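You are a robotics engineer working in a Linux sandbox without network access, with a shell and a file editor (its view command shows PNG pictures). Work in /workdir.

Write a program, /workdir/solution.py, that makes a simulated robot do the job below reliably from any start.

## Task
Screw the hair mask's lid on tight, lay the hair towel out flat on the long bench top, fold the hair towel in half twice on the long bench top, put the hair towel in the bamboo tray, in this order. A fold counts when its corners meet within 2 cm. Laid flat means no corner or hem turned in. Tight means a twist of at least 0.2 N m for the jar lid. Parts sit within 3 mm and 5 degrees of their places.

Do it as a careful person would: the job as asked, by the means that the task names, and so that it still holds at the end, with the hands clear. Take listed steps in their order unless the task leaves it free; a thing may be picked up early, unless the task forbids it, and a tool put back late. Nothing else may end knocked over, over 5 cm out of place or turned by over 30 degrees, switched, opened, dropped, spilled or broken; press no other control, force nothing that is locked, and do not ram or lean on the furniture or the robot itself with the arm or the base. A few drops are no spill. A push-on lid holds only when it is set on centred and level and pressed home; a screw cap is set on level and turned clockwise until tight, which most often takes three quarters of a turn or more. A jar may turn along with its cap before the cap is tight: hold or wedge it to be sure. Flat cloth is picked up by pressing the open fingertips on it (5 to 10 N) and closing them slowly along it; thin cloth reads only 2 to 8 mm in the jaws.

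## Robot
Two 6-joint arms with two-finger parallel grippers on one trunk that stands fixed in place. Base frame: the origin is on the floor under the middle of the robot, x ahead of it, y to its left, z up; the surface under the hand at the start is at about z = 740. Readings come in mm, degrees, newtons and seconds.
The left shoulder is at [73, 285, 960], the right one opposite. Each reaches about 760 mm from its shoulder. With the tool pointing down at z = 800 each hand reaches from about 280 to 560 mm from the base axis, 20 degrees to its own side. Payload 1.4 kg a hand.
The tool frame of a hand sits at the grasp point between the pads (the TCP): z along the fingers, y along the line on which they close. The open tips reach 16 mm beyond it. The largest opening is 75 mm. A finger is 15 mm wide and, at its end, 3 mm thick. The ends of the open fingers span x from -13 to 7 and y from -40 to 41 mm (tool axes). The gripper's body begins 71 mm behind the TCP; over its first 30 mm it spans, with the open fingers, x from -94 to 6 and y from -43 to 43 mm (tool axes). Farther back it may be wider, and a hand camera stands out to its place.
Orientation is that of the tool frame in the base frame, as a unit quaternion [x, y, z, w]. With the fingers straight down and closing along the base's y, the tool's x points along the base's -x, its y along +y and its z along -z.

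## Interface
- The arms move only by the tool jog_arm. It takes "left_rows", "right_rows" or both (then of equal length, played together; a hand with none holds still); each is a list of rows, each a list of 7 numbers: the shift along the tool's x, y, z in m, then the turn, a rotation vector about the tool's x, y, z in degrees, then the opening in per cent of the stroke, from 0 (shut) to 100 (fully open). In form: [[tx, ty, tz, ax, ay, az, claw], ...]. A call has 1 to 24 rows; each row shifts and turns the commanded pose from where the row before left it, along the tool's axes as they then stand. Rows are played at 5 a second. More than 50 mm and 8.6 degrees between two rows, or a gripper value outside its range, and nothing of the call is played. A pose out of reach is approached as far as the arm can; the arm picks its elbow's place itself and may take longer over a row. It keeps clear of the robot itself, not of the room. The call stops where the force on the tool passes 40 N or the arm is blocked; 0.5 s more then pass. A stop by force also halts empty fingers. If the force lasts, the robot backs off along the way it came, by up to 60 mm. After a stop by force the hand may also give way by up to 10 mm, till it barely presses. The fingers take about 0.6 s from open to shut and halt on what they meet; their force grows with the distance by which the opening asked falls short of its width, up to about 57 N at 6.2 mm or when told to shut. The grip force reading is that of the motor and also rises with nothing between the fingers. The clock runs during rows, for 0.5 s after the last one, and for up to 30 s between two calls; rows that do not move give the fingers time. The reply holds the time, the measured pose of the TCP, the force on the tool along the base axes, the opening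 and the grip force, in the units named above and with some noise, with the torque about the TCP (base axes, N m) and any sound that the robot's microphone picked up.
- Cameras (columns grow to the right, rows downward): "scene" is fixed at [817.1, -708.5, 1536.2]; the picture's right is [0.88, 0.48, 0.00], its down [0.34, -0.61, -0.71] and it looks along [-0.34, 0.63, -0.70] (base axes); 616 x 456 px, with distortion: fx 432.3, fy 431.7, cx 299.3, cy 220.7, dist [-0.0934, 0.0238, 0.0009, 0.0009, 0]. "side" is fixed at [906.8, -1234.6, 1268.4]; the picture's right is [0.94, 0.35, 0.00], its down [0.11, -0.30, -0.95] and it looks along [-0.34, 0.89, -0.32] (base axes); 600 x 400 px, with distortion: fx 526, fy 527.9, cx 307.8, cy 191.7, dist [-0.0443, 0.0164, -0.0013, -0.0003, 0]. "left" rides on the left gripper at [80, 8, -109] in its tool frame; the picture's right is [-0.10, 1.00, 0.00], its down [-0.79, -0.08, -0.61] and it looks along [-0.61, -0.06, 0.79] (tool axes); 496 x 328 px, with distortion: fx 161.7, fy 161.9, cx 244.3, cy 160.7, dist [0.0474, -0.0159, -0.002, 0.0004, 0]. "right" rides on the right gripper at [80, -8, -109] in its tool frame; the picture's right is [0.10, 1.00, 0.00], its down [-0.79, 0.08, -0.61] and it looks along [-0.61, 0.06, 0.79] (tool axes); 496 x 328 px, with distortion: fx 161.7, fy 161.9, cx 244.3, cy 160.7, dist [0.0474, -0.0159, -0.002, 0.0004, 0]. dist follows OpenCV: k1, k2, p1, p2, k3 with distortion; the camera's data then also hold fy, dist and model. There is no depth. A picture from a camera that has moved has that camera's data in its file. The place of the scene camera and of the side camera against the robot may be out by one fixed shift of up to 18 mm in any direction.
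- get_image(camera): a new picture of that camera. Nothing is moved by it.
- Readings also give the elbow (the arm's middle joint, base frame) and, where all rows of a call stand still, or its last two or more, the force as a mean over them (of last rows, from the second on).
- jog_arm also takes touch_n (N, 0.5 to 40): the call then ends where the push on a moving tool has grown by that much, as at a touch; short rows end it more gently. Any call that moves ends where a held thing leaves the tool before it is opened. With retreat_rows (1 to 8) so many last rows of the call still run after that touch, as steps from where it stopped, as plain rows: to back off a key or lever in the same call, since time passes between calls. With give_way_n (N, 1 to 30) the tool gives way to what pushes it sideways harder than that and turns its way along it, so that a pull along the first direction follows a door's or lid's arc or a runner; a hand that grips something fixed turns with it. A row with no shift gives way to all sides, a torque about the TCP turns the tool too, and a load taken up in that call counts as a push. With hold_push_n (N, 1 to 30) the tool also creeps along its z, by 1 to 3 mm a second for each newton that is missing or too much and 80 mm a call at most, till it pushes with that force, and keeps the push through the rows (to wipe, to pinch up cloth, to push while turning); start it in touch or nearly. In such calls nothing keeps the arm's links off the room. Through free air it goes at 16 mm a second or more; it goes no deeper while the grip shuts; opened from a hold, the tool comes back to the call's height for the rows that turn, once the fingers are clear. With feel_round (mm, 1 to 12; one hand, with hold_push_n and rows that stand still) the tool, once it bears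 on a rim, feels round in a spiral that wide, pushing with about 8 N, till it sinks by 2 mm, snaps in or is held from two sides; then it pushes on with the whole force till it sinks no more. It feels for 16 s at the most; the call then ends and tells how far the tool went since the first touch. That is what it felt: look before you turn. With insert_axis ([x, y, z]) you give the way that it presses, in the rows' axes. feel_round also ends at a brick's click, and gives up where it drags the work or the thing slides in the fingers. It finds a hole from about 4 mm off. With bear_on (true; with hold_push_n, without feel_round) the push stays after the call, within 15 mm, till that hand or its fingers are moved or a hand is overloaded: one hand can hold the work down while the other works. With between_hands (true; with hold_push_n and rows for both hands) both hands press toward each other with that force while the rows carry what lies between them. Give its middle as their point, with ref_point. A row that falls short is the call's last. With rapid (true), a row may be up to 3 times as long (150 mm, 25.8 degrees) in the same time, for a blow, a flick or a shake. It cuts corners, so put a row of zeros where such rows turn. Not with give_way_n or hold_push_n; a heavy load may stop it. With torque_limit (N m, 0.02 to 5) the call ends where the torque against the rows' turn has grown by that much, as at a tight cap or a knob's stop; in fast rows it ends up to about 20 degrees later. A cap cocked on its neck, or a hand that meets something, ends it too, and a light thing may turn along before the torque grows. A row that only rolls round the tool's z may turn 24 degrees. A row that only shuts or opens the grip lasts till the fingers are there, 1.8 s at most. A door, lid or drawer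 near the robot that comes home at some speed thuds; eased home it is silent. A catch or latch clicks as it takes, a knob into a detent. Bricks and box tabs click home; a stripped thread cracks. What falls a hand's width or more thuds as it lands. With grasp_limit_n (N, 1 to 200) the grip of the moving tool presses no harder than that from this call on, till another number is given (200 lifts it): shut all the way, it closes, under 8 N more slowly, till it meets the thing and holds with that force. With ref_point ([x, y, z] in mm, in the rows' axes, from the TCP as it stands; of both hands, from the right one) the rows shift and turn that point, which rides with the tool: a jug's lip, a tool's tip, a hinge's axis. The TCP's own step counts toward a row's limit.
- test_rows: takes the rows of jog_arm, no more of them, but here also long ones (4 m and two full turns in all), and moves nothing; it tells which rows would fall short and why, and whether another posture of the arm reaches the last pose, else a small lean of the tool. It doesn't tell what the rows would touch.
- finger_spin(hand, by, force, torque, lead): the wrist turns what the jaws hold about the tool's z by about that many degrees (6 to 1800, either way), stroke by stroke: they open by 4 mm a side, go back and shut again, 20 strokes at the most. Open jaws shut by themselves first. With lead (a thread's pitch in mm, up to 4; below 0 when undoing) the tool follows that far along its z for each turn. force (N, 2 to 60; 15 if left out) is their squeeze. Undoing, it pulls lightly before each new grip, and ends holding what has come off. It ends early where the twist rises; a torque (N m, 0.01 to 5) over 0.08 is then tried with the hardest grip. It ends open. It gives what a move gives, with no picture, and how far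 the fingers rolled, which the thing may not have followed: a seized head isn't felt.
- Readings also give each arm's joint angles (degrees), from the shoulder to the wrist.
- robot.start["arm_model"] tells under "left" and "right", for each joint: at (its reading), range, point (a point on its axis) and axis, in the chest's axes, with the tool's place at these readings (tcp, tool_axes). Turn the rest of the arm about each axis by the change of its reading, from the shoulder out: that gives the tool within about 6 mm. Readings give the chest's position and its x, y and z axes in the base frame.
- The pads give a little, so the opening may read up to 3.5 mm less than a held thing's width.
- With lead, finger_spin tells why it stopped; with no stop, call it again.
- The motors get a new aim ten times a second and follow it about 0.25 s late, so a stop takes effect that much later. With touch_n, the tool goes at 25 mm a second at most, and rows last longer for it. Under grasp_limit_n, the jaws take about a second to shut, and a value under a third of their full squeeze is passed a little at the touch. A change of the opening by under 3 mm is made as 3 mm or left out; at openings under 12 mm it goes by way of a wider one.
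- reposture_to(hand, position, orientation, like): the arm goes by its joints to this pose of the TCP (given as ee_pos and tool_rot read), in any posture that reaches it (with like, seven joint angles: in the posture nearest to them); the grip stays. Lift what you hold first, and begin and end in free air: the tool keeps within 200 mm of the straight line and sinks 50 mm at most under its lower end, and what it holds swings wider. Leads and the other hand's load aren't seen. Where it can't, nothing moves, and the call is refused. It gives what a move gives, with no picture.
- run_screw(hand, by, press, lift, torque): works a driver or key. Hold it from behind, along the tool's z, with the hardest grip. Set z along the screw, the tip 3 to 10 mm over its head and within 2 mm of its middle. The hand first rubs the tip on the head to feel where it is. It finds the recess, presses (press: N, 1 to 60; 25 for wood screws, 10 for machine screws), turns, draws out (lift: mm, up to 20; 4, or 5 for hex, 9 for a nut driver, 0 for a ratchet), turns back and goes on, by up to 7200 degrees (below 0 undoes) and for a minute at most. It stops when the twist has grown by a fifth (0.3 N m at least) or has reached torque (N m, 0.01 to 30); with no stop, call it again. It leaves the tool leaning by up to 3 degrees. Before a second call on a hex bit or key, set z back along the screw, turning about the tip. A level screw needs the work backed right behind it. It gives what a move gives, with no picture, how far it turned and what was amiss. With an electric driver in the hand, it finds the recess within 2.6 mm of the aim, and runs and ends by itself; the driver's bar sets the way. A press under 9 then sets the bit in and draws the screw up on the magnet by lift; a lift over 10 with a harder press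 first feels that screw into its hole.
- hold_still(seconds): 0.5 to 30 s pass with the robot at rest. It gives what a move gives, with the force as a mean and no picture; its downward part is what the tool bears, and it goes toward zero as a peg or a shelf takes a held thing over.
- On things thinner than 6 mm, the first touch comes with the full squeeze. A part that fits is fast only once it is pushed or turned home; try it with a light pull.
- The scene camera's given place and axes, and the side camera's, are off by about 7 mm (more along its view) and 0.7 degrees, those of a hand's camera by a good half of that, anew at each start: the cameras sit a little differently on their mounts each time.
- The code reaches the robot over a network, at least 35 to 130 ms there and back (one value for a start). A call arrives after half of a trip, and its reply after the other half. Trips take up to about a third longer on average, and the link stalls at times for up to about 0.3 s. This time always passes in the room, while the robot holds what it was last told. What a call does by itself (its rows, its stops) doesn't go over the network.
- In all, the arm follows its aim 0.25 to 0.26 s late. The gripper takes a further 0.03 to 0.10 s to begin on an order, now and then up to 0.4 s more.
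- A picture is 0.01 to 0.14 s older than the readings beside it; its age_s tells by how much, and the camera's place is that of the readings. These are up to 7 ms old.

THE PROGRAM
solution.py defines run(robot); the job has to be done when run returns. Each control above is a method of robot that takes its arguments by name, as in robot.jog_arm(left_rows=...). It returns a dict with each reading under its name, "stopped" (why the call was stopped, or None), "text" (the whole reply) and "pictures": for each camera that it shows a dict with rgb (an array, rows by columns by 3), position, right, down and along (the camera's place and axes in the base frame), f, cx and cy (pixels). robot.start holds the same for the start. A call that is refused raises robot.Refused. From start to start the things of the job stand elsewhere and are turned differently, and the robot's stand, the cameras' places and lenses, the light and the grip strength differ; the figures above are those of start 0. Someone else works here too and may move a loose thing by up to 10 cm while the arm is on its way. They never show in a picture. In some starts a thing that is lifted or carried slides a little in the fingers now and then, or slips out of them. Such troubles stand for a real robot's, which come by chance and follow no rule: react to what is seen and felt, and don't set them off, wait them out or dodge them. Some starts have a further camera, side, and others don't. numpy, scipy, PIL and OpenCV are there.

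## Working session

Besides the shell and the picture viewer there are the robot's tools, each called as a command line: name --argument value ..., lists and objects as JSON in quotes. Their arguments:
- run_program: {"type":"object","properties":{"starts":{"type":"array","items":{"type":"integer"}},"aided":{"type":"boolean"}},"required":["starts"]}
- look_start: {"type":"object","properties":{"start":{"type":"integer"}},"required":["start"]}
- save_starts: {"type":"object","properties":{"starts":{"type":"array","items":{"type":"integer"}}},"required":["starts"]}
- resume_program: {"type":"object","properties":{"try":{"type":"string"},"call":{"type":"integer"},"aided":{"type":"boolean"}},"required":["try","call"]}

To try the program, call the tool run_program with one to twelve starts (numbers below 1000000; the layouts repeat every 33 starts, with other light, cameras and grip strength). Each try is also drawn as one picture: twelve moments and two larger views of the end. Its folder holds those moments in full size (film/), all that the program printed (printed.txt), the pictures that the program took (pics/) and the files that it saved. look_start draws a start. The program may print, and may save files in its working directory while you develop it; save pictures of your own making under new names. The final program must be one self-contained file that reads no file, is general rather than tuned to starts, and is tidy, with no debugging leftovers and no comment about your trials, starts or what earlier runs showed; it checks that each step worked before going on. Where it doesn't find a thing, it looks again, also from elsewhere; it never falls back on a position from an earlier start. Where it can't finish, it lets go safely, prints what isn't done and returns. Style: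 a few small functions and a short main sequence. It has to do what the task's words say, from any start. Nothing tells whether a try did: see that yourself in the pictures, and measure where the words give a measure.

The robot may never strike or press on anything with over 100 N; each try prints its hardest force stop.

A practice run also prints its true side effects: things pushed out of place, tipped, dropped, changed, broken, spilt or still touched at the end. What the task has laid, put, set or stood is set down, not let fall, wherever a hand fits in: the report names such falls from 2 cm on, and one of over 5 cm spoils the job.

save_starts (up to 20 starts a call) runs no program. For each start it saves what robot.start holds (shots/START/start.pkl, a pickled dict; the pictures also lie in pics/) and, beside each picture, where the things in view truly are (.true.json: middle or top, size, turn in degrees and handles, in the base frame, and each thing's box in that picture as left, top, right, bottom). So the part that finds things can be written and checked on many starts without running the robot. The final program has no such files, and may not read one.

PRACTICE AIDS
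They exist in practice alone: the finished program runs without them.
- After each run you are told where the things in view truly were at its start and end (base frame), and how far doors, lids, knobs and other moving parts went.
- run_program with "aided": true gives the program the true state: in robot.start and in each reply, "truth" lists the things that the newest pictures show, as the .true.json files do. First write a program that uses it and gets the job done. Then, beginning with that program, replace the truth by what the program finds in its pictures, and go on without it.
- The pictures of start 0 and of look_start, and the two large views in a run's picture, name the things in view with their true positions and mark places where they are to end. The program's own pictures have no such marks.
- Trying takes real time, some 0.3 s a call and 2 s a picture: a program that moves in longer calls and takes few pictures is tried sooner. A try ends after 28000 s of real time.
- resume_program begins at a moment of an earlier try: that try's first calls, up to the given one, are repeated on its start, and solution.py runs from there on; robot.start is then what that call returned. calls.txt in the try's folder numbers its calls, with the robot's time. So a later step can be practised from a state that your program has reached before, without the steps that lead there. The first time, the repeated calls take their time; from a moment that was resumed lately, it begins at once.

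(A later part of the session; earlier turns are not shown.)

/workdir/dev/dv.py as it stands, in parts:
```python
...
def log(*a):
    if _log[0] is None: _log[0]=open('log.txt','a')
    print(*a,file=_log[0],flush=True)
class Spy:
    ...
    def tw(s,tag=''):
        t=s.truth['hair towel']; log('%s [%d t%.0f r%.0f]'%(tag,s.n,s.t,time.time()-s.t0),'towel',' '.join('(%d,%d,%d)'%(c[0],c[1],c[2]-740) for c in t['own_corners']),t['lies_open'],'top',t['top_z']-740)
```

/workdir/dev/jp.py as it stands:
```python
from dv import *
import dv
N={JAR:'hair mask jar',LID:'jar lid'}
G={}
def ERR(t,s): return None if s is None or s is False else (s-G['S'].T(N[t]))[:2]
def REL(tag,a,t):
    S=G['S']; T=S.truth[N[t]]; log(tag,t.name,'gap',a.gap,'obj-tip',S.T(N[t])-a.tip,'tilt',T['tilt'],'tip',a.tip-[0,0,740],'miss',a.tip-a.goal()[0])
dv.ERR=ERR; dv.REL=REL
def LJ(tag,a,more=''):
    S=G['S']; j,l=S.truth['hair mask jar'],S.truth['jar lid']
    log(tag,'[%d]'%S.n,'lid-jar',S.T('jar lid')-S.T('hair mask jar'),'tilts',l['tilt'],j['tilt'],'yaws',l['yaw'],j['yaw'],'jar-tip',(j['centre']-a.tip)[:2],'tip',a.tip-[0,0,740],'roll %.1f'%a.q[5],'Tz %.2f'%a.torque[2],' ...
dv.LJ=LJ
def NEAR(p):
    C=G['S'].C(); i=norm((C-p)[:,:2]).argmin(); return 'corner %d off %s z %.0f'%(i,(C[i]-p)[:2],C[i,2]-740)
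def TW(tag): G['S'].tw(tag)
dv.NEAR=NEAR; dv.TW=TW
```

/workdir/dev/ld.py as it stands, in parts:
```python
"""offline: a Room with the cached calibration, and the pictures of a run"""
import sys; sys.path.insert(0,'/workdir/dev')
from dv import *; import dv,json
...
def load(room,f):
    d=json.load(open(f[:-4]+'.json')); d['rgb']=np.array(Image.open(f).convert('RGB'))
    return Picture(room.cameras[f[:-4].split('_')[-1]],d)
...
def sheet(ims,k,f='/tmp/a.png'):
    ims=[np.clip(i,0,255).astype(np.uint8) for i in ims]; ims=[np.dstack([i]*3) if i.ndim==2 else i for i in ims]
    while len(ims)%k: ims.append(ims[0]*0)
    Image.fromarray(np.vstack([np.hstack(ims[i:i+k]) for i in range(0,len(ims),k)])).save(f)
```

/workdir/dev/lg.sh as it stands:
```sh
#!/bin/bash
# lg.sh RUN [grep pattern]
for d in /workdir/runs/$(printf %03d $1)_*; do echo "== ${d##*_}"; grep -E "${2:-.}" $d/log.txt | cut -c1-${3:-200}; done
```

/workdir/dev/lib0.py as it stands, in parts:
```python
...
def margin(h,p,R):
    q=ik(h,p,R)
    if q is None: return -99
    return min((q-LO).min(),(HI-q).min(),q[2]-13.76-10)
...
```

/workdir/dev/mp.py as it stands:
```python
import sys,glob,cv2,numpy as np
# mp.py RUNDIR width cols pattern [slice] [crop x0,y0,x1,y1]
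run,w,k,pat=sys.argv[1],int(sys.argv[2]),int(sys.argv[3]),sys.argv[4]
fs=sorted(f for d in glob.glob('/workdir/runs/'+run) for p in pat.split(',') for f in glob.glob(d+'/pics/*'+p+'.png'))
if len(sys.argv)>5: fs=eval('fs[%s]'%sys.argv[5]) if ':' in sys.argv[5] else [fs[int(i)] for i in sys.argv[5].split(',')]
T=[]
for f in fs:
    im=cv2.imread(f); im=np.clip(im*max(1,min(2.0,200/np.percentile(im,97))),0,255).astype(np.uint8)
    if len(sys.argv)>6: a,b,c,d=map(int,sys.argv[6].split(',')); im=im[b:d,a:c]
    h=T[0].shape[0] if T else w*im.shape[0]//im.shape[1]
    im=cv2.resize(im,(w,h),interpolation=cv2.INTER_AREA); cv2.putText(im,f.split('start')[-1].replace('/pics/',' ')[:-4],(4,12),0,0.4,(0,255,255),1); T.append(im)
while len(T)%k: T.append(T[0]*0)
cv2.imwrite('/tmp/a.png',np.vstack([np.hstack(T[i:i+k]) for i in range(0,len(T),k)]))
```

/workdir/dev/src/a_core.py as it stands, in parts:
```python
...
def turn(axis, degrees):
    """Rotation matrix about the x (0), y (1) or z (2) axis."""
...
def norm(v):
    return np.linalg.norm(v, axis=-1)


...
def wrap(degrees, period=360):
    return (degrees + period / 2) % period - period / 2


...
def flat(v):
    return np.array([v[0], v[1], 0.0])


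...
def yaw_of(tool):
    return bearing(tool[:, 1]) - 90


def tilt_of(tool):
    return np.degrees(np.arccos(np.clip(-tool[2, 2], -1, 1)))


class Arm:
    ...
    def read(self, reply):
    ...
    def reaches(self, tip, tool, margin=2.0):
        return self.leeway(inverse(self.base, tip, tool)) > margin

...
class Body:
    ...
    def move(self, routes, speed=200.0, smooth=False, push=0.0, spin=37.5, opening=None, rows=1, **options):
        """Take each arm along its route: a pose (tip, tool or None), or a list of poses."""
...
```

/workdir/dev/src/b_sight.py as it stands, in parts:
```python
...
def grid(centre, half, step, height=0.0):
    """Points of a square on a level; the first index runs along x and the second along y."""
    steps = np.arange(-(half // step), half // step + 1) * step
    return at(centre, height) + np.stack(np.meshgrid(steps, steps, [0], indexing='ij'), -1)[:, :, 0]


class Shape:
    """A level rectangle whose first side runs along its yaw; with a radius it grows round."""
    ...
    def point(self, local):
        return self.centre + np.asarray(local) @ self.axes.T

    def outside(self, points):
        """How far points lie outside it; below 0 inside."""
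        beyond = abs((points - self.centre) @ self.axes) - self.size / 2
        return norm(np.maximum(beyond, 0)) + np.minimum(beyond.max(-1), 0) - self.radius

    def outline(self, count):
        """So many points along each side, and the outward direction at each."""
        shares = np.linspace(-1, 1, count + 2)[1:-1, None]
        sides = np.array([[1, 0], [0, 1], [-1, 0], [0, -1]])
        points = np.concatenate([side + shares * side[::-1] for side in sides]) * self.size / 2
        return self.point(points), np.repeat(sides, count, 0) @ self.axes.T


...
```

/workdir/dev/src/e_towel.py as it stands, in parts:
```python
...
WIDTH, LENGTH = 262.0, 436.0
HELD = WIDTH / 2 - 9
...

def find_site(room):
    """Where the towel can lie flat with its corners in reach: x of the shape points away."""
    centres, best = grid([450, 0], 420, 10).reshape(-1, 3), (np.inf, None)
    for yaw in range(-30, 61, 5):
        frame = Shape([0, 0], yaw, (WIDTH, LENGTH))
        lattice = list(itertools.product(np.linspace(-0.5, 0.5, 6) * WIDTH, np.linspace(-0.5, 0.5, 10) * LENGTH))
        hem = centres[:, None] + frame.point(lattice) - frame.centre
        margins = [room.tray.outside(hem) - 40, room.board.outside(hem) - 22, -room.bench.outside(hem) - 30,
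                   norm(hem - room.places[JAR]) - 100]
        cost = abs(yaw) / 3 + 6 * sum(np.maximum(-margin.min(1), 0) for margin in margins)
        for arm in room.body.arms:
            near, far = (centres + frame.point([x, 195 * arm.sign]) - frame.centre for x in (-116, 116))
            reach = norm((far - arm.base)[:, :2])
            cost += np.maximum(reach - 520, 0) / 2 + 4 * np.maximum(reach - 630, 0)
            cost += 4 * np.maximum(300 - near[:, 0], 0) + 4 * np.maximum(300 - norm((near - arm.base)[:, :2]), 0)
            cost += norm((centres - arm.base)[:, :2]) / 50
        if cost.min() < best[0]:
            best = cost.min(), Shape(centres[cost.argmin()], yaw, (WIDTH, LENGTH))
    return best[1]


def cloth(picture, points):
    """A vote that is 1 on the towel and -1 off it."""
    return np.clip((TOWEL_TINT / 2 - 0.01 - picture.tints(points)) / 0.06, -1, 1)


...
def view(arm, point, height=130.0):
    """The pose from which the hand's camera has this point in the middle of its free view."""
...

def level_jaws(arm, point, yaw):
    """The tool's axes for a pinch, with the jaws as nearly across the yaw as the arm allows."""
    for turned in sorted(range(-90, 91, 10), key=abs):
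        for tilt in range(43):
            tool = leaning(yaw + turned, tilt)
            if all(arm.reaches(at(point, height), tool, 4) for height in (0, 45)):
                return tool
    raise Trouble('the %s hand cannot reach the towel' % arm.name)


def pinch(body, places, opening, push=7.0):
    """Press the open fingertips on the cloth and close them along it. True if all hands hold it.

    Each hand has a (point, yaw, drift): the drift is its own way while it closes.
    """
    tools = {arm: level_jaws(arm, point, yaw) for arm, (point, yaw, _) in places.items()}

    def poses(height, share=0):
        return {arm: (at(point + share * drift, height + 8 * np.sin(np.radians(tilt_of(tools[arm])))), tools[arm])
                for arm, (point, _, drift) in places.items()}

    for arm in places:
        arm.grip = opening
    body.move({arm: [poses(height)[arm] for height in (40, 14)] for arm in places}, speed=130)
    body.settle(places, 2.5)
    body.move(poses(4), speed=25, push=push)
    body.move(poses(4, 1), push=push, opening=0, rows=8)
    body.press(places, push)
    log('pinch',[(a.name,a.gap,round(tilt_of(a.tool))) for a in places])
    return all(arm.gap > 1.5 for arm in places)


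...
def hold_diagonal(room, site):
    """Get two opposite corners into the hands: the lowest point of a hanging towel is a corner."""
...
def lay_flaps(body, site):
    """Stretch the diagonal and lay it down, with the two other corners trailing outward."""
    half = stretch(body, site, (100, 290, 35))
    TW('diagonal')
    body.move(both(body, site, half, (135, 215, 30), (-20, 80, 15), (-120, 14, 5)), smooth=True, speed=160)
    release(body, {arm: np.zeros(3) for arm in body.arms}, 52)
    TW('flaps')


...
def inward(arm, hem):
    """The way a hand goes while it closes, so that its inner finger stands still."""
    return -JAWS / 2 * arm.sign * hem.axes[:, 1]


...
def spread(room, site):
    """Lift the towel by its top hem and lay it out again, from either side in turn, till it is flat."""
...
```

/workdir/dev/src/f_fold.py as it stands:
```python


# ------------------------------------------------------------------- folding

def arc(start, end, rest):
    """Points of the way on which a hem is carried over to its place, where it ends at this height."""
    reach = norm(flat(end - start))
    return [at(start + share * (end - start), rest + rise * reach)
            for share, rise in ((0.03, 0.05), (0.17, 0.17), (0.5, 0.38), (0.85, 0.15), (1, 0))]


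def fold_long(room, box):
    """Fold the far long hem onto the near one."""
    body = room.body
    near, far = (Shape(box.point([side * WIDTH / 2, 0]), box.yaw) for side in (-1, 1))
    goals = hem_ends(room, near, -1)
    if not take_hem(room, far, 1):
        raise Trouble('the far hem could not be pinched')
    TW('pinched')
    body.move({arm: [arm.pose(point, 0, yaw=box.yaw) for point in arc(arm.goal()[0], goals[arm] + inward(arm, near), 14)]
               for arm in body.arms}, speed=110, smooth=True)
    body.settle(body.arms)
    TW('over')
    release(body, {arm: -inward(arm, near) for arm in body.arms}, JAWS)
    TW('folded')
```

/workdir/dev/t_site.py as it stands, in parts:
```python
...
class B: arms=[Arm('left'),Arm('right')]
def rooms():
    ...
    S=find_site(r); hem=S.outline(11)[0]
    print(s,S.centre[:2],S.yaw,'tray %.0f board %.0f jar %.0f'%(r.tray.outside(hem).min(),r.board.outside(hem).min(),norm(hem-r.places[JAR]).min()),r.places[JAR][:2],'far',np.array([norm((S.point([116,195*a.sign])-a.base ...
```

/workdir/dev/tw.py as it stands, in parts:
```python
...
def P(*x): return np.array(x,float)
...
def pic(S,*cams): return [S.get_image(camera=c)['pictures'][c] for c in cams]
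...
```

```bash
cd /workdir; python - <<'E'
s=open('dev/src/e_towel.py').read()
a=s.index('def find_site('); b=s.index('def cloth(')
s=s[:a]+'''def find_site(room):
    """Where the towel can lie flat with its corners in reach: x of the shape points away."""
    centres, best = grid([450, 0], 420, 10).reshape(-1, 3), (np.inf, None)
    lattice = list(itertools.product(np.linspace(-0.5, 0.5, 8) * WIDTH, np.linspace(-0.5, 0.5, 12) * LENGTH))
    for yaw in range(-30, 61, 5):
        axes = turn(2, yaw)[:, :2]
        cover = centres[:, None] + lattice @ axes.T
        margins = [room.tray.outside(cover) - 35, room.board.outside(cover) - 18, -room.bench.outside(cover) - 25,
                   norm(cover - room.places[JAR]) - 100]
        cost = abs(yaw) / 3 + 6 * sum(np.maximum(-margin.min(1), 0) for margin in margins)
        for arm in room.body.arms:
            near, far, wrist = (flat(-arm.base) + (centres + axes @ [x, 180 * arm.sign]) * [1, 1, 0]
                                for x in (-HELD, HELD, HELD - 120))
            cost += np.maximum(norm(far) - 520, 0) / 2 + 5 * np.maximum(norm(wrist) - 485, 0)
            cost += 4 * np.maximum(225 - near[:, 0], 0) + 4 * np.maximum(295 - norm(near), 0)
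            cost += norm((centres - arm.base)[:, :2]) / 50
        if cost.min() < best[0]:
            best = cost.min(), Shape(centres[cost.argmin()], yaw, (WIDTH, LENGTH))
    return best[1]


'''+s[b:]
s=s.replace("def level_jaws(arm, point, yaw):","def level_jaws(arm, point, yaw, drift=0):").replace("arm.reaches(at(point, height), tool, 4) for height in (0, 45)","arm.reaches(at(point + share * drift, height), tool) for share, height in ((0, 0), (0, 45), (1, 0))")
s=s.replace("{arm: level_jaws(arm, point, yaw) for arm, (point, yaw, _) in places.items()}","{arm: level_jaws(arm, *place) for arm, place in places.items()}")
s=s.replace("(135, 215, 30), (-20, 80, 15), (-120, 14, 5)","(140, 215, 30), (-10, 80, 15), (-108, 14, 5)")
open('dev/src/e_towel.py','w').write(s)
E
cat > dev/t.py <<'E'
import sys; sys.path.insert(0,'/workdir/dev')
from t_site import *
ims=[]
for s,r in rooms():
    S=find_site(r); hem=S.outline(31)[0]
    def lj(a,v):
        try: t=level_jaws(a,S.point([v,191*a.sign]),S.yaw,inward(a,S)); return '%d/%d'%(tilt_of(t),round(wrap(yaw_of(t)-S.yaw)))
        except Trouble: return 'X'
    print(s,S.centre[:2],S.yaw,'tray %.0f board %.0f'%(r.tray.outside(hem).min(),r.board.outside(hem).min()),[lj(a,v) for v in (122,-122) for a in B.arms],'near x %.0f'%S.point([-122,191])[0])
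    g=grid([450,-50],550,5); o=np.zeros(g.shape); o[r.bench.outside(g)<0]=(150,130,90); o[r.tray.outside(g)<0]=(200,120,30); o[r.board.outside(g)<0]=(230,220,180); o[S.outside(g)<0]=(60,120,220); o[r.heap.outside(g)<0]*=0.6; o[norm(g-r.places[JAR])<28]=255
    for a in B.arms: o[abs(norm((g-a.base)[...,:2])-615)<3]=(255,0,0); o[norm((g-a.base)[...,:2])<20]=(255,0,0)
    o=np.ascontiguousarray(o[30:-30][::-1,::-1]); cv2.putText(o,str(s),(3,15),0,0.5,(255,255,255),1); ims.append(o)
import ld; ld.sheet(ims,6)
E
python dev/t.py
```

```text
0 [490. -70.] 15 tray 42 board 19 ['10/0', '25/0', '0/0', '0/0'] near x 323
1 [ 480. -110.] 20 tray 54 board 7 ['6/0', '26/0', '0/0', '0/0'] near x 300
2 [460. -60.] 5 tray 46 board -37 ['10/0', '12/0', '0/0', '0/0'] near x 322
3 [ 450. -210.] 15 tray 37 board -32 ['19/0', '18/0', '0/0', '0/0'] near x 283
4 [ 460. -210.] 20 tray 39 board 11 ['17/0', '22/0', '0/0', '0/0'] near x 280
5 [490. -50.] 15 tray 35 board -10 ['7/0', '26/0', '0/0', '0/0'] near x 323
6 [ 470. -140.] 25 tray 41 board 8 ['0/0', '27/0', '0/0', '0/0'] near x 279
7 [ 460. -170.] 5 tray 67 board -37 ['24/0', '12/0', '0/0', '0/0'] near x 322
8 [ 460. -120.] 15 tray 39 board 26 ['7/0', '18/0', '0/0', '0/0'] near x 293
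9 [ 440. -210.] 10 tray 52 board -34 ['21/0', '11/0', '0/0', '0/0'] near x 287
10 [420. 270.] -5 tray 65 board -25 ['7/0', '35/0', '0/0', '0/0'] near x 315
11 [490. -90.] 15 tray 37 board -10 ['11/0', '25/0', '0/0', '0/0'] near x 323
12 [ 510. -140.] 10 tray 39 board -12 ['26/0', '26/0', '0/0', '0/0'] near x 357
13 [ 500. -130.] 10 tray 42 board -17 ['24/0', '24/0', '0/0', '0/0'] near x 347
15 [ 490. -100.] 15 tray 40 board 13 ['12/0', '25/0', '0/0', '0/0'] near x 323
16 [ 480. -110.] 20 tray 40 board 4 ['6/0', '26/0', '0/0', '0/0'] near x 300
17 [ 440. -210.] 10 tray 38 board 54 ['21/0', '11/0', '0/0', '0/0'] near x 287
18 [ 430. -280.] 10 tray 35 board 22 ['37/0', '14/0', '0/0', '0/0'] near x 277
19 [510. -80.] 10 tray 38 board 10 ['19/0', '26/0', '0/0', '0/0'] near x 357
21 [510. -80.] 10 tray 67 board -0 ['19/0', '26/0', '0/0', '0/0'] near x 357
22 [ 450. -230.] 20 tray 32 board 24 ['18/0', '21/0', '0/0', '0/0'] near x 270
23 [500. -50.] 10 tray 43 board 17 ['14/0', '25/0', '0/0', '0/0'] near x 347
24 [ 500. -130.] 15 tray 38 board 18 ['18/0', '27/0', '0/0', '0/0'] near x 333
25 [ 460. -160.] 15 tray 46 board 13 ['12/0', '18/0', '0/0', '0/0'] near x 293
27 [ 440. -200.] 10 tray 46 board 22 ['19/0', '11/0', '0/0', '0/0'] near x 287
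28 [510. -90.] 5 tray 37 board 16 ['25/0', '22/0', '0/0', '0/0'] near x 372
29 [ 460. -160.] 20 tray 51 board 14 ['7/0', '21/0', '0/0', '0/0'] near x 280
30 [ 490. -160.] 15 tray 36 board 15 ['21/0', '25/0', '0/0', '0/0'] near x 323
32 [ 490. -110.] 15 tray 41 board 20 ['14/0', '25/0', '0/0', '0/0'] near x 323
```

View /tmp/a.png

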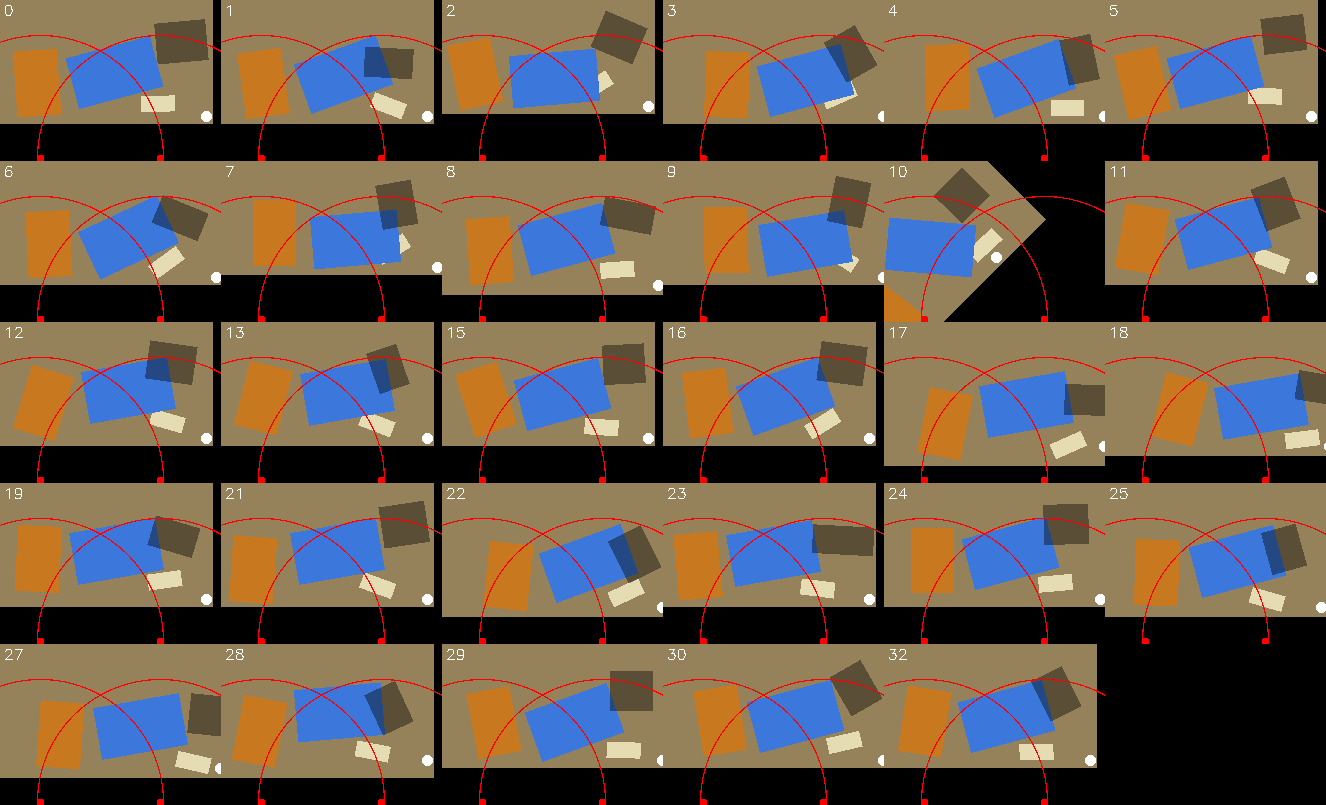

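```bash
cd /workdir; python - <<'E'
s=open('dev/src/e_towel.py').read()
s=s.replace("room.tray.outside(cover) - 35, room.board.outside(cover) - 18,","room.tray.outside(cover) - 24, room.board.outside(cover) - 12,")
s=s.replace("cost = abs(yaw) / 3 + 6 * sum(np.maximum(-margin.min(1), 0) for margin in margins)","cost = abs(yaw) / 3 + sum(10 * np.maximum(-m.min(1), 0) + np.maximum(20 - m.min(1), 0) for m in margins)")
s=s.replace("(-HELD, HELD, HELD - 120)","(-HELD, HELD, HELD - 165)").replace("np.maximum(norm(far) - 520, 0) / 2 + 5 *","np.maximum(norm(far) - 520, 0) / 2 + 10 *")
s=s.replace("grid([450, 0], 420, 10).reshape(-1, 3), (np.inf, None)","grid([450, 0], 420, 7)[35:85].reshape(-1, 3), (np.inf, None)")
s=s.replace("np.linspace(-0.5, 0.5, 8) * WIDTH, np.linspace(-0.5, 0.5, 12) * LENGTH","np.linspace(-0.5, 0.5, 9) * WIDTH, np.linspace(-0.5, 0.5, 15) * LENGTH")
open('dev/src/e_towel.py','w').write(s)
E
time python dev/t.py
```

```text
0 [499. -84.] 20 tray 51 board 30 ['8/0', '32/0', '0/0', '0/0'] near x 319
1 [ 492. -105.] 25 tray 45 board 29 ['3/0', '32/0', '0/0', '0/0'] near x 301
2 [548. -14.] 10 tray 24 board 1 ['24/0', '38/0', '0/0', '0/0'] near x 395
3 [ 499. -210.] 25 tray 29 board 10 ['25/0', '36/0', '0/0', '0/0'] near x 308
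4 [ 478. -217.] 20 tray 46 board 25 ['25/0', '27/0', '0/0', '0/0'] near x 298
5 [513. -63.] 20 tray 44 board 15 ['10/0', '35/0', '0/0', '0/0'] near x 333
6 [ 492. -147.] 25 tray 49 board 24 ['8/0', '32/0', '0/0', '0/0'] near x 301
7 [ 527. -154.] 25 tray 30 board 9 ['21/0', '42/0', '0/0', '0/0'] near x 336
8 [ 464. -126.] 15 tray 45 board 27 ['8/0', '19/0', '0/0', '0/0'] near x 297
9 [ 506. -196.] 20 tray 28 board -23 ['27/0', '34/0', '0/0', '0/0'] near x 326
10 [408. 280.] -5 tray 49 board -16 ['6/0', '35/0', '0/0', '0/0'] near x 303
11 [ 506. -105.] 25 tray 49 board 13 ['7/0', '37/0', '0/0', '0/0'] near x 315
12 [ 534. -154.] 15 tray 48 board 10 ['32/0', '36/0', '0/0', '0/0'] near x 367
13 [ 541. -133.] 10 tray 43 board 11 ['34/0', '34/0', '0/0', '0/0'] near x 388
15 [ 492. -105.] 20 tray 46 board 20 ['8/0', '29/0', '0/0', '0/0'] near x 312
16 [ 499. -126.] 25 tray 53 board 32 ['7/0', '35/0', '0/0', '0/0'] near x 308
17 [ 436. -217.] 10 tray 44 board 47 ['21/0', '11/0', '0/0', '0/0'] near x 283
18 [ 415. -266.] 10 tray 25 board 9 ['29/0', '8/0', '0/0', '0/0'] near x 262
19 [506. -98.] 25 tray 47 board 28 ['7/0', '37/0', '0/0', '0/0'] near x 315
21 [499. -70.] 20 tray 46 board 8 ['7/0', '32/0', '0/0', '0/0'] near x 319
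22 [ 464. -231.] 20 tray 32 board 37 ['24/0', '25/0', '0/0', '0/0'] near x 284
23 [499. -70.] 20 tray 48 board 27 ['7/0', '32/0', '0/0', '0/0'] near x 319
24 [ 492. -147.] 25 tray 48 board 19 ['8/0', '32/0', '0/0', '0/0'] near x 301
25 [ 450. -161.] 15 tray 48 board 4 ['10/0', '17/0', '0/0', '0/0'] near x 283
27 [ 443. -196.] 10 tray 42 board 26 ['19/0', '12/0', '0/0', '0/0'] near x 290
28 [ 499. -119.] 20 tray 44 board 11 ['12/0', '30/0', '0/0', '0/0'] near x 319
29 [ 478. -154.] 20 tray 49 board 33 ['11/0', '25/0', '0/0', '0/0'] near x 298
30 [ 485. -182.] 25 tray 43 board 20 ['12/0', '32/0', '0/0', '0/0'] near x 294
32 [ 485. -112.] 20 tray 43 board 17 ['7/0', '27/0', '0/0', '0/0'] near x 305
real	1m43.503s
user	1m41.927s
sys	0m1.752s
```

```bash
cd /workdir; python - <<'E'
s=open('dev/src/e_towel.py').read()
a=s.index('def find_site('); b=s.index('def cloth(')
s=s[:a]+'''def find_site(room):
    """Where the towel can lie flat with its corners in reach: x of the shape points away."""
    centres, best = grid([450, 0], 420, 7)[35:85].reshape(-1, 3), (np.inf, None)
    things = (room.tray.outline(12)[0], 22), (room.board.outline(12)[0], 12), (room.places[JAR][None], 90)
    for yaw in range(-30, 61, 5):
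        towel = Shape([0, 0], yaw, (WIDTH, LENGTH))
        margins = [towel.outside(points - centres[:, None]).min(1) - gap for points, gap in things]
        margins.append(-25 - room.bench.outside(centres[:, None] + towel.outline(4)[0]).max(1))
        cost = abs(yaw) / 3 + sum(12 * np.maximum(-margin, 0) + np.maximum(20 - margin, 0) for margin in margins)
        for arm in room.body.arms:
            near, far, wrist = ((centres + towel.point([x, 180 * arm.sign]) - arm.base)[:, :2]
                                for x in (-HELD, HELD, HELD - 170))
            cost += np.maximum(norm(far) - 520, 0) / 2 + 10 * np.maximum(norm(wrist) - 485, 0)
            cost += 4 * np.maximum(220 - near[:, 0], 0) + 4 * np.maximum(295 - norm(near), 0) + norm(wrist) / 50
        if cost.min() < best[0]:
            best = cost.min(), Shape(centres[cost.argmin()], yaw, (WIDTH, LENGTH))
    return best[1]


'''+s[b:]
s=s.replace("for tilt in range(43):","for tilt in range(46):")
open('dev/src/e_towel.py','w').write(s)
E
time python dev/t.py | grep -E "^(2|3|7|9|10|12|13|18|25|5|15) "; python dev/t_dry2.py 2 3 7 9 10 13 18 0
```

```text
2 [548. -14.] 15 tray 23 board 14 ['19/0', '42/0', '0/0', '0/0'] near x 381
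3 [ 499. -203.] 25 tray 22 board 13 ['22/0', '36/0', '0/0', '0/0'] near x 308
5 [513. -63.] 20 tray 44 board 15 ['10/0', '35/0', '0/0', '0/0'] near x 333
7 [ 506. -147.] 30 tray 22 board 12 ['7/0', '40/0', '0/0', '0/0'] near x 305
9 [ 520. -189.] 20 tray 21 board -9 ['30/0', '37/0', '0/0', '0/0'] near x 340
10 [408. 315.] -5 tray 28 board 9 ['8/0', '39/10', '0/0', '0/0'] near x 303
12 [ 527. -147.] 20 tray 32 board 11 ['25/0', '38/0', '0/0', '0/0'] near x 347
13 [ 534. -133.] 15 tray 35 board 9 ['27/0', '36/0', '0/0', '0/0'] near x 367
15 [499. -98.] 20 tray 41 board 28 ['10/0', '30/0', '0/0', '0/0'] near x 319
18 [ 422. -266.] 10 tray 24 board 16 ['29/0', '10/0', '0/0', '0/0'] near x 269
25 [ 471. -161.] 20 tray 43 board 26 ['10/0', '25/0', '0/0', '0/0'] near x 291
0 [492. -77.] 20 [(4, 0), (30, 0), (0, 0), (0, 0)]
2 [548. -14.] 15 [(19, 0), (42, 0), (0, 0), (0, 0)]
3 [ 499. -203.] 25 [(17, 0), (36, 0), (0, 0), (0, 0)]
7 [ 506. -147.] 30 [(2, 0), (40, 0), (0, 0), (0, 0)]
9 [ 520. -189.] 20 [(26, 0), (37, 0), (0, 0), (0, 0)]
10 [408. 315.] -5 [(9, 0), (39, 0), (0, 0), (0, 0)]
13 [ 534. -133.] 15 [(26, 0), (36, 0), (0, 0), (0, 0)]
18 [ 422. -266.] 10 [(25, 0), (11, 0), (0, 0), (0, 0)]
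real	0m35.190s
user	0m30.980s
sys	0m4.389s
```

```bash
cd /workdir; cat > dev/t.py <<'E'
import sys; sys.path.insert(0,'/workdir/dev')
from t_site import *
for s,r in rooms():
    T={}
    for f in glob.glob('/workdir/shots/%d/**/*.true.json'%s,recursive=True):
        for t in (lambda d:d if isinstance(d,list) else d['things'])(json.load(open(f))): T[t['name']]=t
    S=find_site(r); lane=Shape([S.centre[0]-20,-250],0,(120,500))
    d=[min(S.outside(np.array(T[n]['centre'])),lane.outside(np.array(T[n]['centre']))) for n in ('hair mask jar','jar lid') if n in T]
    if len(d)==2 and d[0]>35 and d[1]>15: print(s,np.round(d),end=' | ')
E
python dev/t.py; cat > solution.py <<'E'
import sys; sys.path.insert(0,'/workdir/dev')
from tw import *
@guard
def run(S,room,b):
    room.places[JAR]=P(250,-560,740); site=find_site(room); log('site',site.centre,site.yaw)
    hold_diagonal(room,site); lay_flaps(b,site); sh=spread(room,site); log('FLAT',S.n,sh is not None)
    if sh:
        fold_long(room,sh.box); log('FOLD1',S.n)
        b.move({a:view(a,sh.box.point([-70,170*a.sign]),170) for a in b.arms}); pic(S,'left','right'); S.tw('end')
E
sed -i 's/arm.pose(point, 0, yaw=box.yaw) for point in arc/arm.pose(point, round(tilt_of(arm.tool)), yaw=box.yaw) for point in arc/' dev/src/f_fold.py;  python dev/t_dry2.py 2 10 18
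```

```text
5 [ 59. 157.] | 9 [ 35. 162.] | 13 [91. 86.] | 15 [73. 23.] | 16 [ 62. 125.] | 23 [ 39. 116.] | 24 [139. 144.] | 28 [ 54. 177.] | 32 [39. 37.] | 2 [548. -14.] 15 [(19, 0), (42, 0), (0, 0), (0, 0)]
10 [408. 315.] -5 [(9, 0), (39, 0), (0, 0), (0, 0)]
18 [ 422. -266.] 10 [(25, 0), (11, 0), (0, 0), (0, 0)]
```

run_program --starts '[13,24,16,28,23]' --aided true

```text
start 13: the program ran to its end; ended at 158 s after 107 calls; force stops 1, the hardest at 40 N; side effects: none; picture: runs/029_start13/film.png
truly, at the start (base frame, mm): hair mask jar middle [363.0, -487.0, 768.0], turned 156.0 degrees; jar lid middle [368.0, -353.0, 753.0], turned -7.0 degrees; hair towel middle [632.0, -355.0, 760.0], its own corners [[559.0, -262.0, 743.0], [686.0, -261.0, 743.0], [757.0, -326.0, 752.0], [597.0, -461.0, 750.0]], 28% lying open; long bench top top [635.0, 135.0, 740.0], turned -90.0 degrees; towel basket top [472.0, 290.0, 745.0], turned -104.0 degrees; jar board middle [343.0, -277.0, 744.0], turned -111.0 degrees; bamboo tray middle [472.0, 290.0, 755.0], turned -104.0 degrees
truly, at the end (base frame, mm): hair mask jar middle [363.0, -487.0, 768.0], turned 156.0 degrees; jar lid middle [368.0, -354.0, 753.0], turned -7.0 degrees; hair towel middle [461.0, -153.0, 751.0], its own corners [[358.0, 46.0, 743.0], [378.0, 44.0, 764.0], [501.0, -351.0, 755.0], [478.0, -375.0, 743.0]], 42% lying open; long bench top top [635.0, 135.0, 740.0], turned -90.0 degrees; towel basket top [472.0, 290.0, 745.0], turned -104.0 degrees; jar board middle [343.0, -277.0, 744.0], turned -111.0 degrees; bamboo tray middle [472.0, 290.0, 755.0], turned -104.0 degrees

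start 24: the program ran to its end; ended at 299 s after 196 calls; force stops 0; side effects: none; picture: runs/029_start24/film.png
truly, at the start (base frame, mm): hair mask jar middle [236.0, -236.0, 768.0], turned -26.0 degrees; jar lid middle [268.0, -406.0, 747.0], turned -178.0 degrees; hair towel middle [639.0, -396.0, 759.0], its own corners [[585.0, -290.0, 743.0], [708.0, -310.0, 743.0], [716.0, -327.0, 770.0], [608.0, -523.0, 743.0]], 30% lying open; long bench top top [635.0, 85.0, 740.0], turned -90.0 degrees; towel basket top [465.0, 260.0, 745.0], turned -90.0 degrees; jar board middle [351.0, -355.0, 744.0], turned -85.0 degrees; bamboo tray middle [465.0, 260.0, 755.0], turned -90.0 degrees
truly, at the end (base frame, mm): hair mask jar middle [236.0, -236.0, 768.0], turned -26.0 degrees; jar lid middle [268.0, -406.0, 747.0], turned -178.0 degrees; hair towel middle [411.0, -186.0, 751.0], its own corners [[280.0, -5.0, 743.0], [301.0, -4.0, 752.0], [481.0, -375.0, 763.0], [463.0, -405.0, 743.0]], 41% lying open; long bench top top [635.0, 85.0, 740.0], turned -90.0 degrees; towel basket top [465.0, 260.0, 745.0], turned -90.0 degrees; jar board middle [351.0, -355.0, 744.0], turned -85.0 degrees; bamboo tray middle [465.0, 260.0, 755.0], turned -90.0 degrees

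start 16: the program ran to its end; ended at 141 s after 78 calls; force stops 0; side effects: none; picture: runs/029_start16/film.png
truly, at the start (base frame, mm): hair mask jar middle [324.0, -215.0, 776.0], turned -84.0 degrees; jar lid middle [287.0, -338.0, 747.0], turned 126.0 degrees; hair towel middle [622.0, -379.0, 759.0], its own corners [[589.0, -262.0, 743.0], [706.0, -302.0, 743.0], [692.0, -330.0, 752.0], [570.0, -474.0, 744.0]], 31% lying open; long bench top top [635.0, 135.0, 740.0], turned -90.0 degrees; towel basket top [448.0, 279.0, 745.0], turned -83.0 degrees; jar board middle [344.0, -296.0, 744.0], turned -58.0 degrees; bamboo tray middle [448.0, 279.0, 755.0], turned -83.0 degrees
truly, at the end (base frame, mm): hair mask jar middle [324.0, -215.0, 776.0], turned -84.0 degrees; jar lid middle [287.0, -338.0, 747.0], turned 126.0 degrees; hair towel middle [430.0, -163.0, 748.0], its own corners [[282.0, 47.0, 751.0], [536.0, -1.0, 743.0], [505.0, -369.0, 767.0], [513.0, -254.0, 745.0]], 53% lying open; long bench top top [635.0, 135.0, 740.0], turned -90.0 degrees; towel basket top [448.0, 279.0, 745.0], turned -83.0 degrees; bamboo tray middle [448.0, 279.0, 755.0], turned -83.0 degrees; jar board middle [344.0, -296.0, 744.0], turned -58.0 degrees

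start 28: the program ran to its end; ended at 242 s after 170 calls; force stops 0; side effects: none; picture: runs/029_start28/film.png
truly, at the start (base frame, mm): hair mask jar middle [365.0, -345.0, 772.0], turned 159.0 degrees; jar lid middle [207.0, -204.0, 747.0], turned 166.0 degrees; hair towel middle [544.0, -362.0, 760.0], its own corners [[472.0, -268.0, 743.0], [599.0, -265.0, 743.0], [665.0, -326.0, 753.0], [523.0, -480.0, 743.0]], 29% lying open; long bench top top [585.0, 135.0, 740.0], turned -90.0 degrees; towel basket top [416.0, 309.0, 745.0], turned -101.0 degrees; jar board middle [315.0, -256.0, 744.0], turned -101.0 degrees; bamboo tray middle [416.0, 309.0, 755.0], turned -101.0 degrees
truly, at the end (base frame, mm): hair mask jar middle [365.0, -345.0, 772.0], turned 159.0 degrees; jar lid middle [207.0, -204.0, 747.0], turned 166.0 degrees; hair towel middle [425.0, -140.0, 751.0], its own corners [[315.0, 56.0, 743.0], [337.0, 48.0, 762.0], [464.0, -340.0, 759.0], [440.0, -363.0, 745.0]], 44% lying open; long bench top top [585.0, 135.0, 740.0], turned -90.0 degrees; towel basket top [416.0, 309.0, 745.0], turned -101.0 degrees; jar board middle [315.0, -256.0, 744.0], turned -101.0 degrees; bamboo tray middle [416.0, 309.0, 755.0], turned -101.0 degrees

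start 23: the program ran to its end; ended at 133 s after 77 calls; force stops 0; side effects: none; picture: runs/029_start23/film.png
truly, at the start (base frame, mm): hair mask jar middle [370.0, -214.0, 776.0], turned -139.0 degrees; jar lid middle [303.0, -420.0, 747.0], turned -118.0 degrees; hair towel middle [609.0, -372.0, 757.0], its own corners [[524.0, -279.0, 743.0], [646.0, -266.0, 743.0], [710.0, -308.0, 752.0], [629.0, -555.0, 743.0]], 36% lying open; long bench top top [635.0, 135.0, 740.0], turned -90.0 degrees; towel basket top [438.0, 327.0, 745.0], turned -85.0 degrees; jar board middle [325.0, -271.0, 744.0], turned -97.0 degrees; bamboo tray middle [438.0, 327.0, 755.0], turned -85.0 degrees
truly, at the end (base frame, mm): hair mask jar middle [370.0, -214.0, 776.0], turned -139.0 degrees; jar lid middle [303.0, -420.0, 747.0], turned -118.0 degrees; hair towel middle [398.0, -72.0, 751.0], its own corners [[499.0, 76.0, 744.0], [356.0, 138.0, 743.0], [377.0, -196.0, 743.0], [463.0, -295.0, 749.0]], 42% lying open; long bench top top [635.0, 135.0, 740.0], turned -90.0 degrees; towel basket top [438.0, 327.0, 745.0], turned -85.0 degrees; bamboo tray middle [438.0, 327.0, 755.0], turned -85.0 degrees; jar board middle [325.0, -271.0, 744.0], turned -97.0 degrees
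```

```bash
cd /workdir; dev/lg.sh 29 '^tip|flaps|^hem [01]|rele|heet|ERROR|SHORT|FLAT|FOLD|pinched|over|folded' 150 
```

```text
== start13
tip [ 587. -181.] corner 2 off [ 9. 15.] z 3 apart 302
tip [505. -43.] corner 0 off [ 7. 12.] z 5 apart 435
flaps [45 t90 r323] towel (365,97,4) (607,5,3) (506,-341,27) (598,-250,5) 0.6 top 27.0
sheet False [ 509.8 -122.7] 12.3 [229.2 478.8] dent 114 {(-1, 1): 10, (-1, -1): 20, (1, 1): 34, (1, -1): 18}
hem 0.97 -28
released [76 t126 r425] towel (371,57,3) (626,115,3) (726,-303,7) (481,-365,3) 0.99 top 11.0
sheet True [ 543.7 -128.8] 15.9 [280.1 440.5] dent 18 {(1, 1): 6, (1, -1): 7, (-1, 1): 5, (-1, -1): 9}
FLAT 82 True
pinched [96 t143 r452] towel (373,57,3) (628,90,3) (717,-280,3) (481,-366,3) 0.95 top 16.0
over [101 t152 r468] towel (364,55,3) (396,30,14) (496,-303,9) (479,-368,3) 0.41 top 39.0
folded [104 t155 r475] towel (358,46,3) (378,44,25) (501,-351,15) (478,-375,3) 0.42 top 38.0
FOLD1 104
== start16
tip [ 520. -157.] corner 2 off [14.  8.] z 3 apart 322
tip [408. -53.] corner 0 off [1. 4.] z 6 apart 428
flaps [72 t136 r440] towel (281,47,11) (536,-1,3) (505,-369,27) (513,-254,5) 0.53 top 28.0
ERROR File "/workdir/dev/src/e_towel.py", line 326, in spread File "/workdir/dev/src/e_towel.py", line 280, in __init__ File "/workdir/dev/src/e_towel
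== start23
tip [ 502. -145.] corner 3 off [ 7. 19.] z 31 apart 265
tip [538. -11.] corner 1 off [ 25. -21.] z 3 apart 401
flaps [71 t129 r432] towel (499,76,4) (355,138,3) (377,-196,3) (463,-295,9) 0.42 top 38.0
ERROR File "/workdir/dev/src/e_towel.py", line 326, in spread File "/workdir/dev/src/e_towel.py", line 280, in __init__ File "/workdir/dev/src/e_towel
== start24
tip [ 538. -199.] corner 2 off [20. 12.] z 3 apart 312
tip [450. -77.] corner 0 off [-27. -11.] z 3 apart 426
flaps [71 t131 r445] towel (282,-15,3) (500,-4,8) (504,-375,32) (587,-286,5) 0.52 top 33.0
sheet False [ 449.  -168.1] 22.8 [204.8 452.1] dent 84 {(-1, 1): 12, (-1, -1): 30, (1, 1): 14, (1, -1): 10}
hem 0.97 -24
released [99 t167 r503] towel (291,-19,3) (524,98,4) (709,-275,11) (490,-405,6) 0.98 top 17.0
sheet False [ 491.7 -155.9] 28.7 [286.1 433.7] dent 22 {(1, 1): 3, (1, -1): 11, (-1, 1): 7, (-1, -1): 7}
hem 1.00 0
released [121 t199 r552] towel (296,2,3) (471,76,4) (703,-291,12) (466,-397,3) 0.92 top 24.0
sheet False [ 493.3 -146.6] 24.4 [269.8 432.2] dent 37 {(-1, 1): 9, (-1, -1): 3, (1, 1): 10, (1, -1): 5}
hem 0.95 4
released [146 t234 r606] towel (317,25,3) (497,90,3) (713,-283,7) (470,-384,3) 0.92 top 20.0
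sheet False [ 496.5 -138.6] 24.9 [269.2 445. ] dent 30 {(1, 1): 7, (1, -1): 6, (-1, 1): 9, (-1, -1): 6}
hem 0.98 -4
released [168 t266 r655] towel (289,1,3) (529,108,3) (711,-288,3) (472,-397,3) 1.0 top 9.0
sheet True [ 496.8 -144.3] 25.1 [274.7 436.5] dent 10 {(-1, 1): 4, (-1, -1): 4, (1, 1): 6, (1, -1): 8}
FLAT 174 True
pinched [185 t283 r680] towel (290,3,3) (540,86,3) (701,-267,3) (474,-397,3) 0.97 top 17.0
over [190 t292 r708] towel (280,-2,3) (320,-22,14) (473,-353,21) (463,-402,3) 0.4 top 38.0
folded [193 t295 r722] towel (280,-5,3) (301,-4,12) (481,-375,23) (463,-405,3) 0.41 top 36.0
FOLD1 193
== start28
tip [ 548. -160.] corner 2 off [6. 7.] z 3 apart 302
tip [484.  16.] corner 0 off [-1.  1.] z 3 apart 472
flaps [69 t121 r419] towel (327,112,3) (580,29,3) (472,-342,36) (574,-224,5) 0.62 top 36.0
sheet False [ 487.  -102.4] 13.3 [238.  494.3] dent 126 {(-1, 1): 5, (-1, -1): 24, (1, 1): 34, (1, -1): 20}
hem 0.95 -28
released [96 t154 r491] towel (328,68,3) (580,131,3) (692,-275,10) (477,-331,3) 0.98 top 28.0
sheet False [ 508.4 -105.6] 16.2 [282.3 437.2] dent 38 {(1, 1): 7, (1, -1): 13, (-1, 1): 6, (-1, -1): 35}
hem 1.00 4
released [122 t186 r537] towel (328,71,3) (586,124,4) (667,-304,3) (434,-318,3) 1.0 top 16.0
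sheet False [ 501.3 -111.8] 11.3 [276. 435.] dent 24 {(-1, 1): 6, (-1, -1): 23, (1, 1): 7, (1, -1): 9}
hem 0.99 -4
released [143 t215 r586] towel (325,65,3) (576,136,3) (695,-279,4) (450,-354,5) 1.0 top 10.0
sheet True [ 508.6 -108.6] 16.1 [276.5 438.7] dent 13 {(1, 1): 6, (1, -1): 9, (-1, 1): 7, (-1, -1): 6}
FLAT 149 True
pinched [159 t228 r605] towel (327,64,3) (584,105,5) (690,-260,3) (449,-354,5) 0.97 top 19.0
over [164 t236 r622] towel (318,61,3) (355,25,13) (467,-311,13) (444,-359,4) 0.43 top 39.0
folded [167 t240 r630] towel (315,56,3) (337,48,22) (464,-340,19) (440,-363,5) 0.44 top 38.0
FOLD1 167
```

```bash
cd /workdir; python dev/mp.py '029_start[12][348]' 530 3 left,right '0:0' 2>/dev/null; python - <<'E'
import glob,cv2,numpy as np
T=[]
for s in (13,24,28):
    fs=sorted(glob.glob('/workdir/runs/029_start%d/pics/*t.png'%s))[-2:]
    row=[cv2.resize(cv2.imread(f)[:200,60:440],None,fx=1.5,fy=1.5,interpolation=cv2.INTER_CUBIC) for f in fs]
    f=sorted(glob.glob('/workdir/runs/029_start%d/film/*'%s))[-1]; im=cv2.imread(f); h,w=im.shape[:2]
    row.append(cv2.resize(im,(405,300)))
    T.append(np.hstack(row))
cv2.imwrite('/tmp/a.png',np.clip(np.vstack(T)*1.3,0,255).astype(np.uint8))
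E
grep STOP runs/029_start13/log.txt; grep -B2 -A1 STOP runs/029_start13/log.txt | cut -c1-160
```

```text
   STOP 34 stopped in row 2 (left hand): the force on the tool passed its limit at 40 N (th
tip [505. -43.] corner 0 off [ 7. 12.] z 5 apart 435
end left [503. -43.] [515.8 -68.2] corner 0 off [ 9. 12.] z 5
   STOP 34 stopped in row 2 (left hand): the force on the tool passed its limit at 40 N (th
pinch [('left', 6.8, 19)]
```

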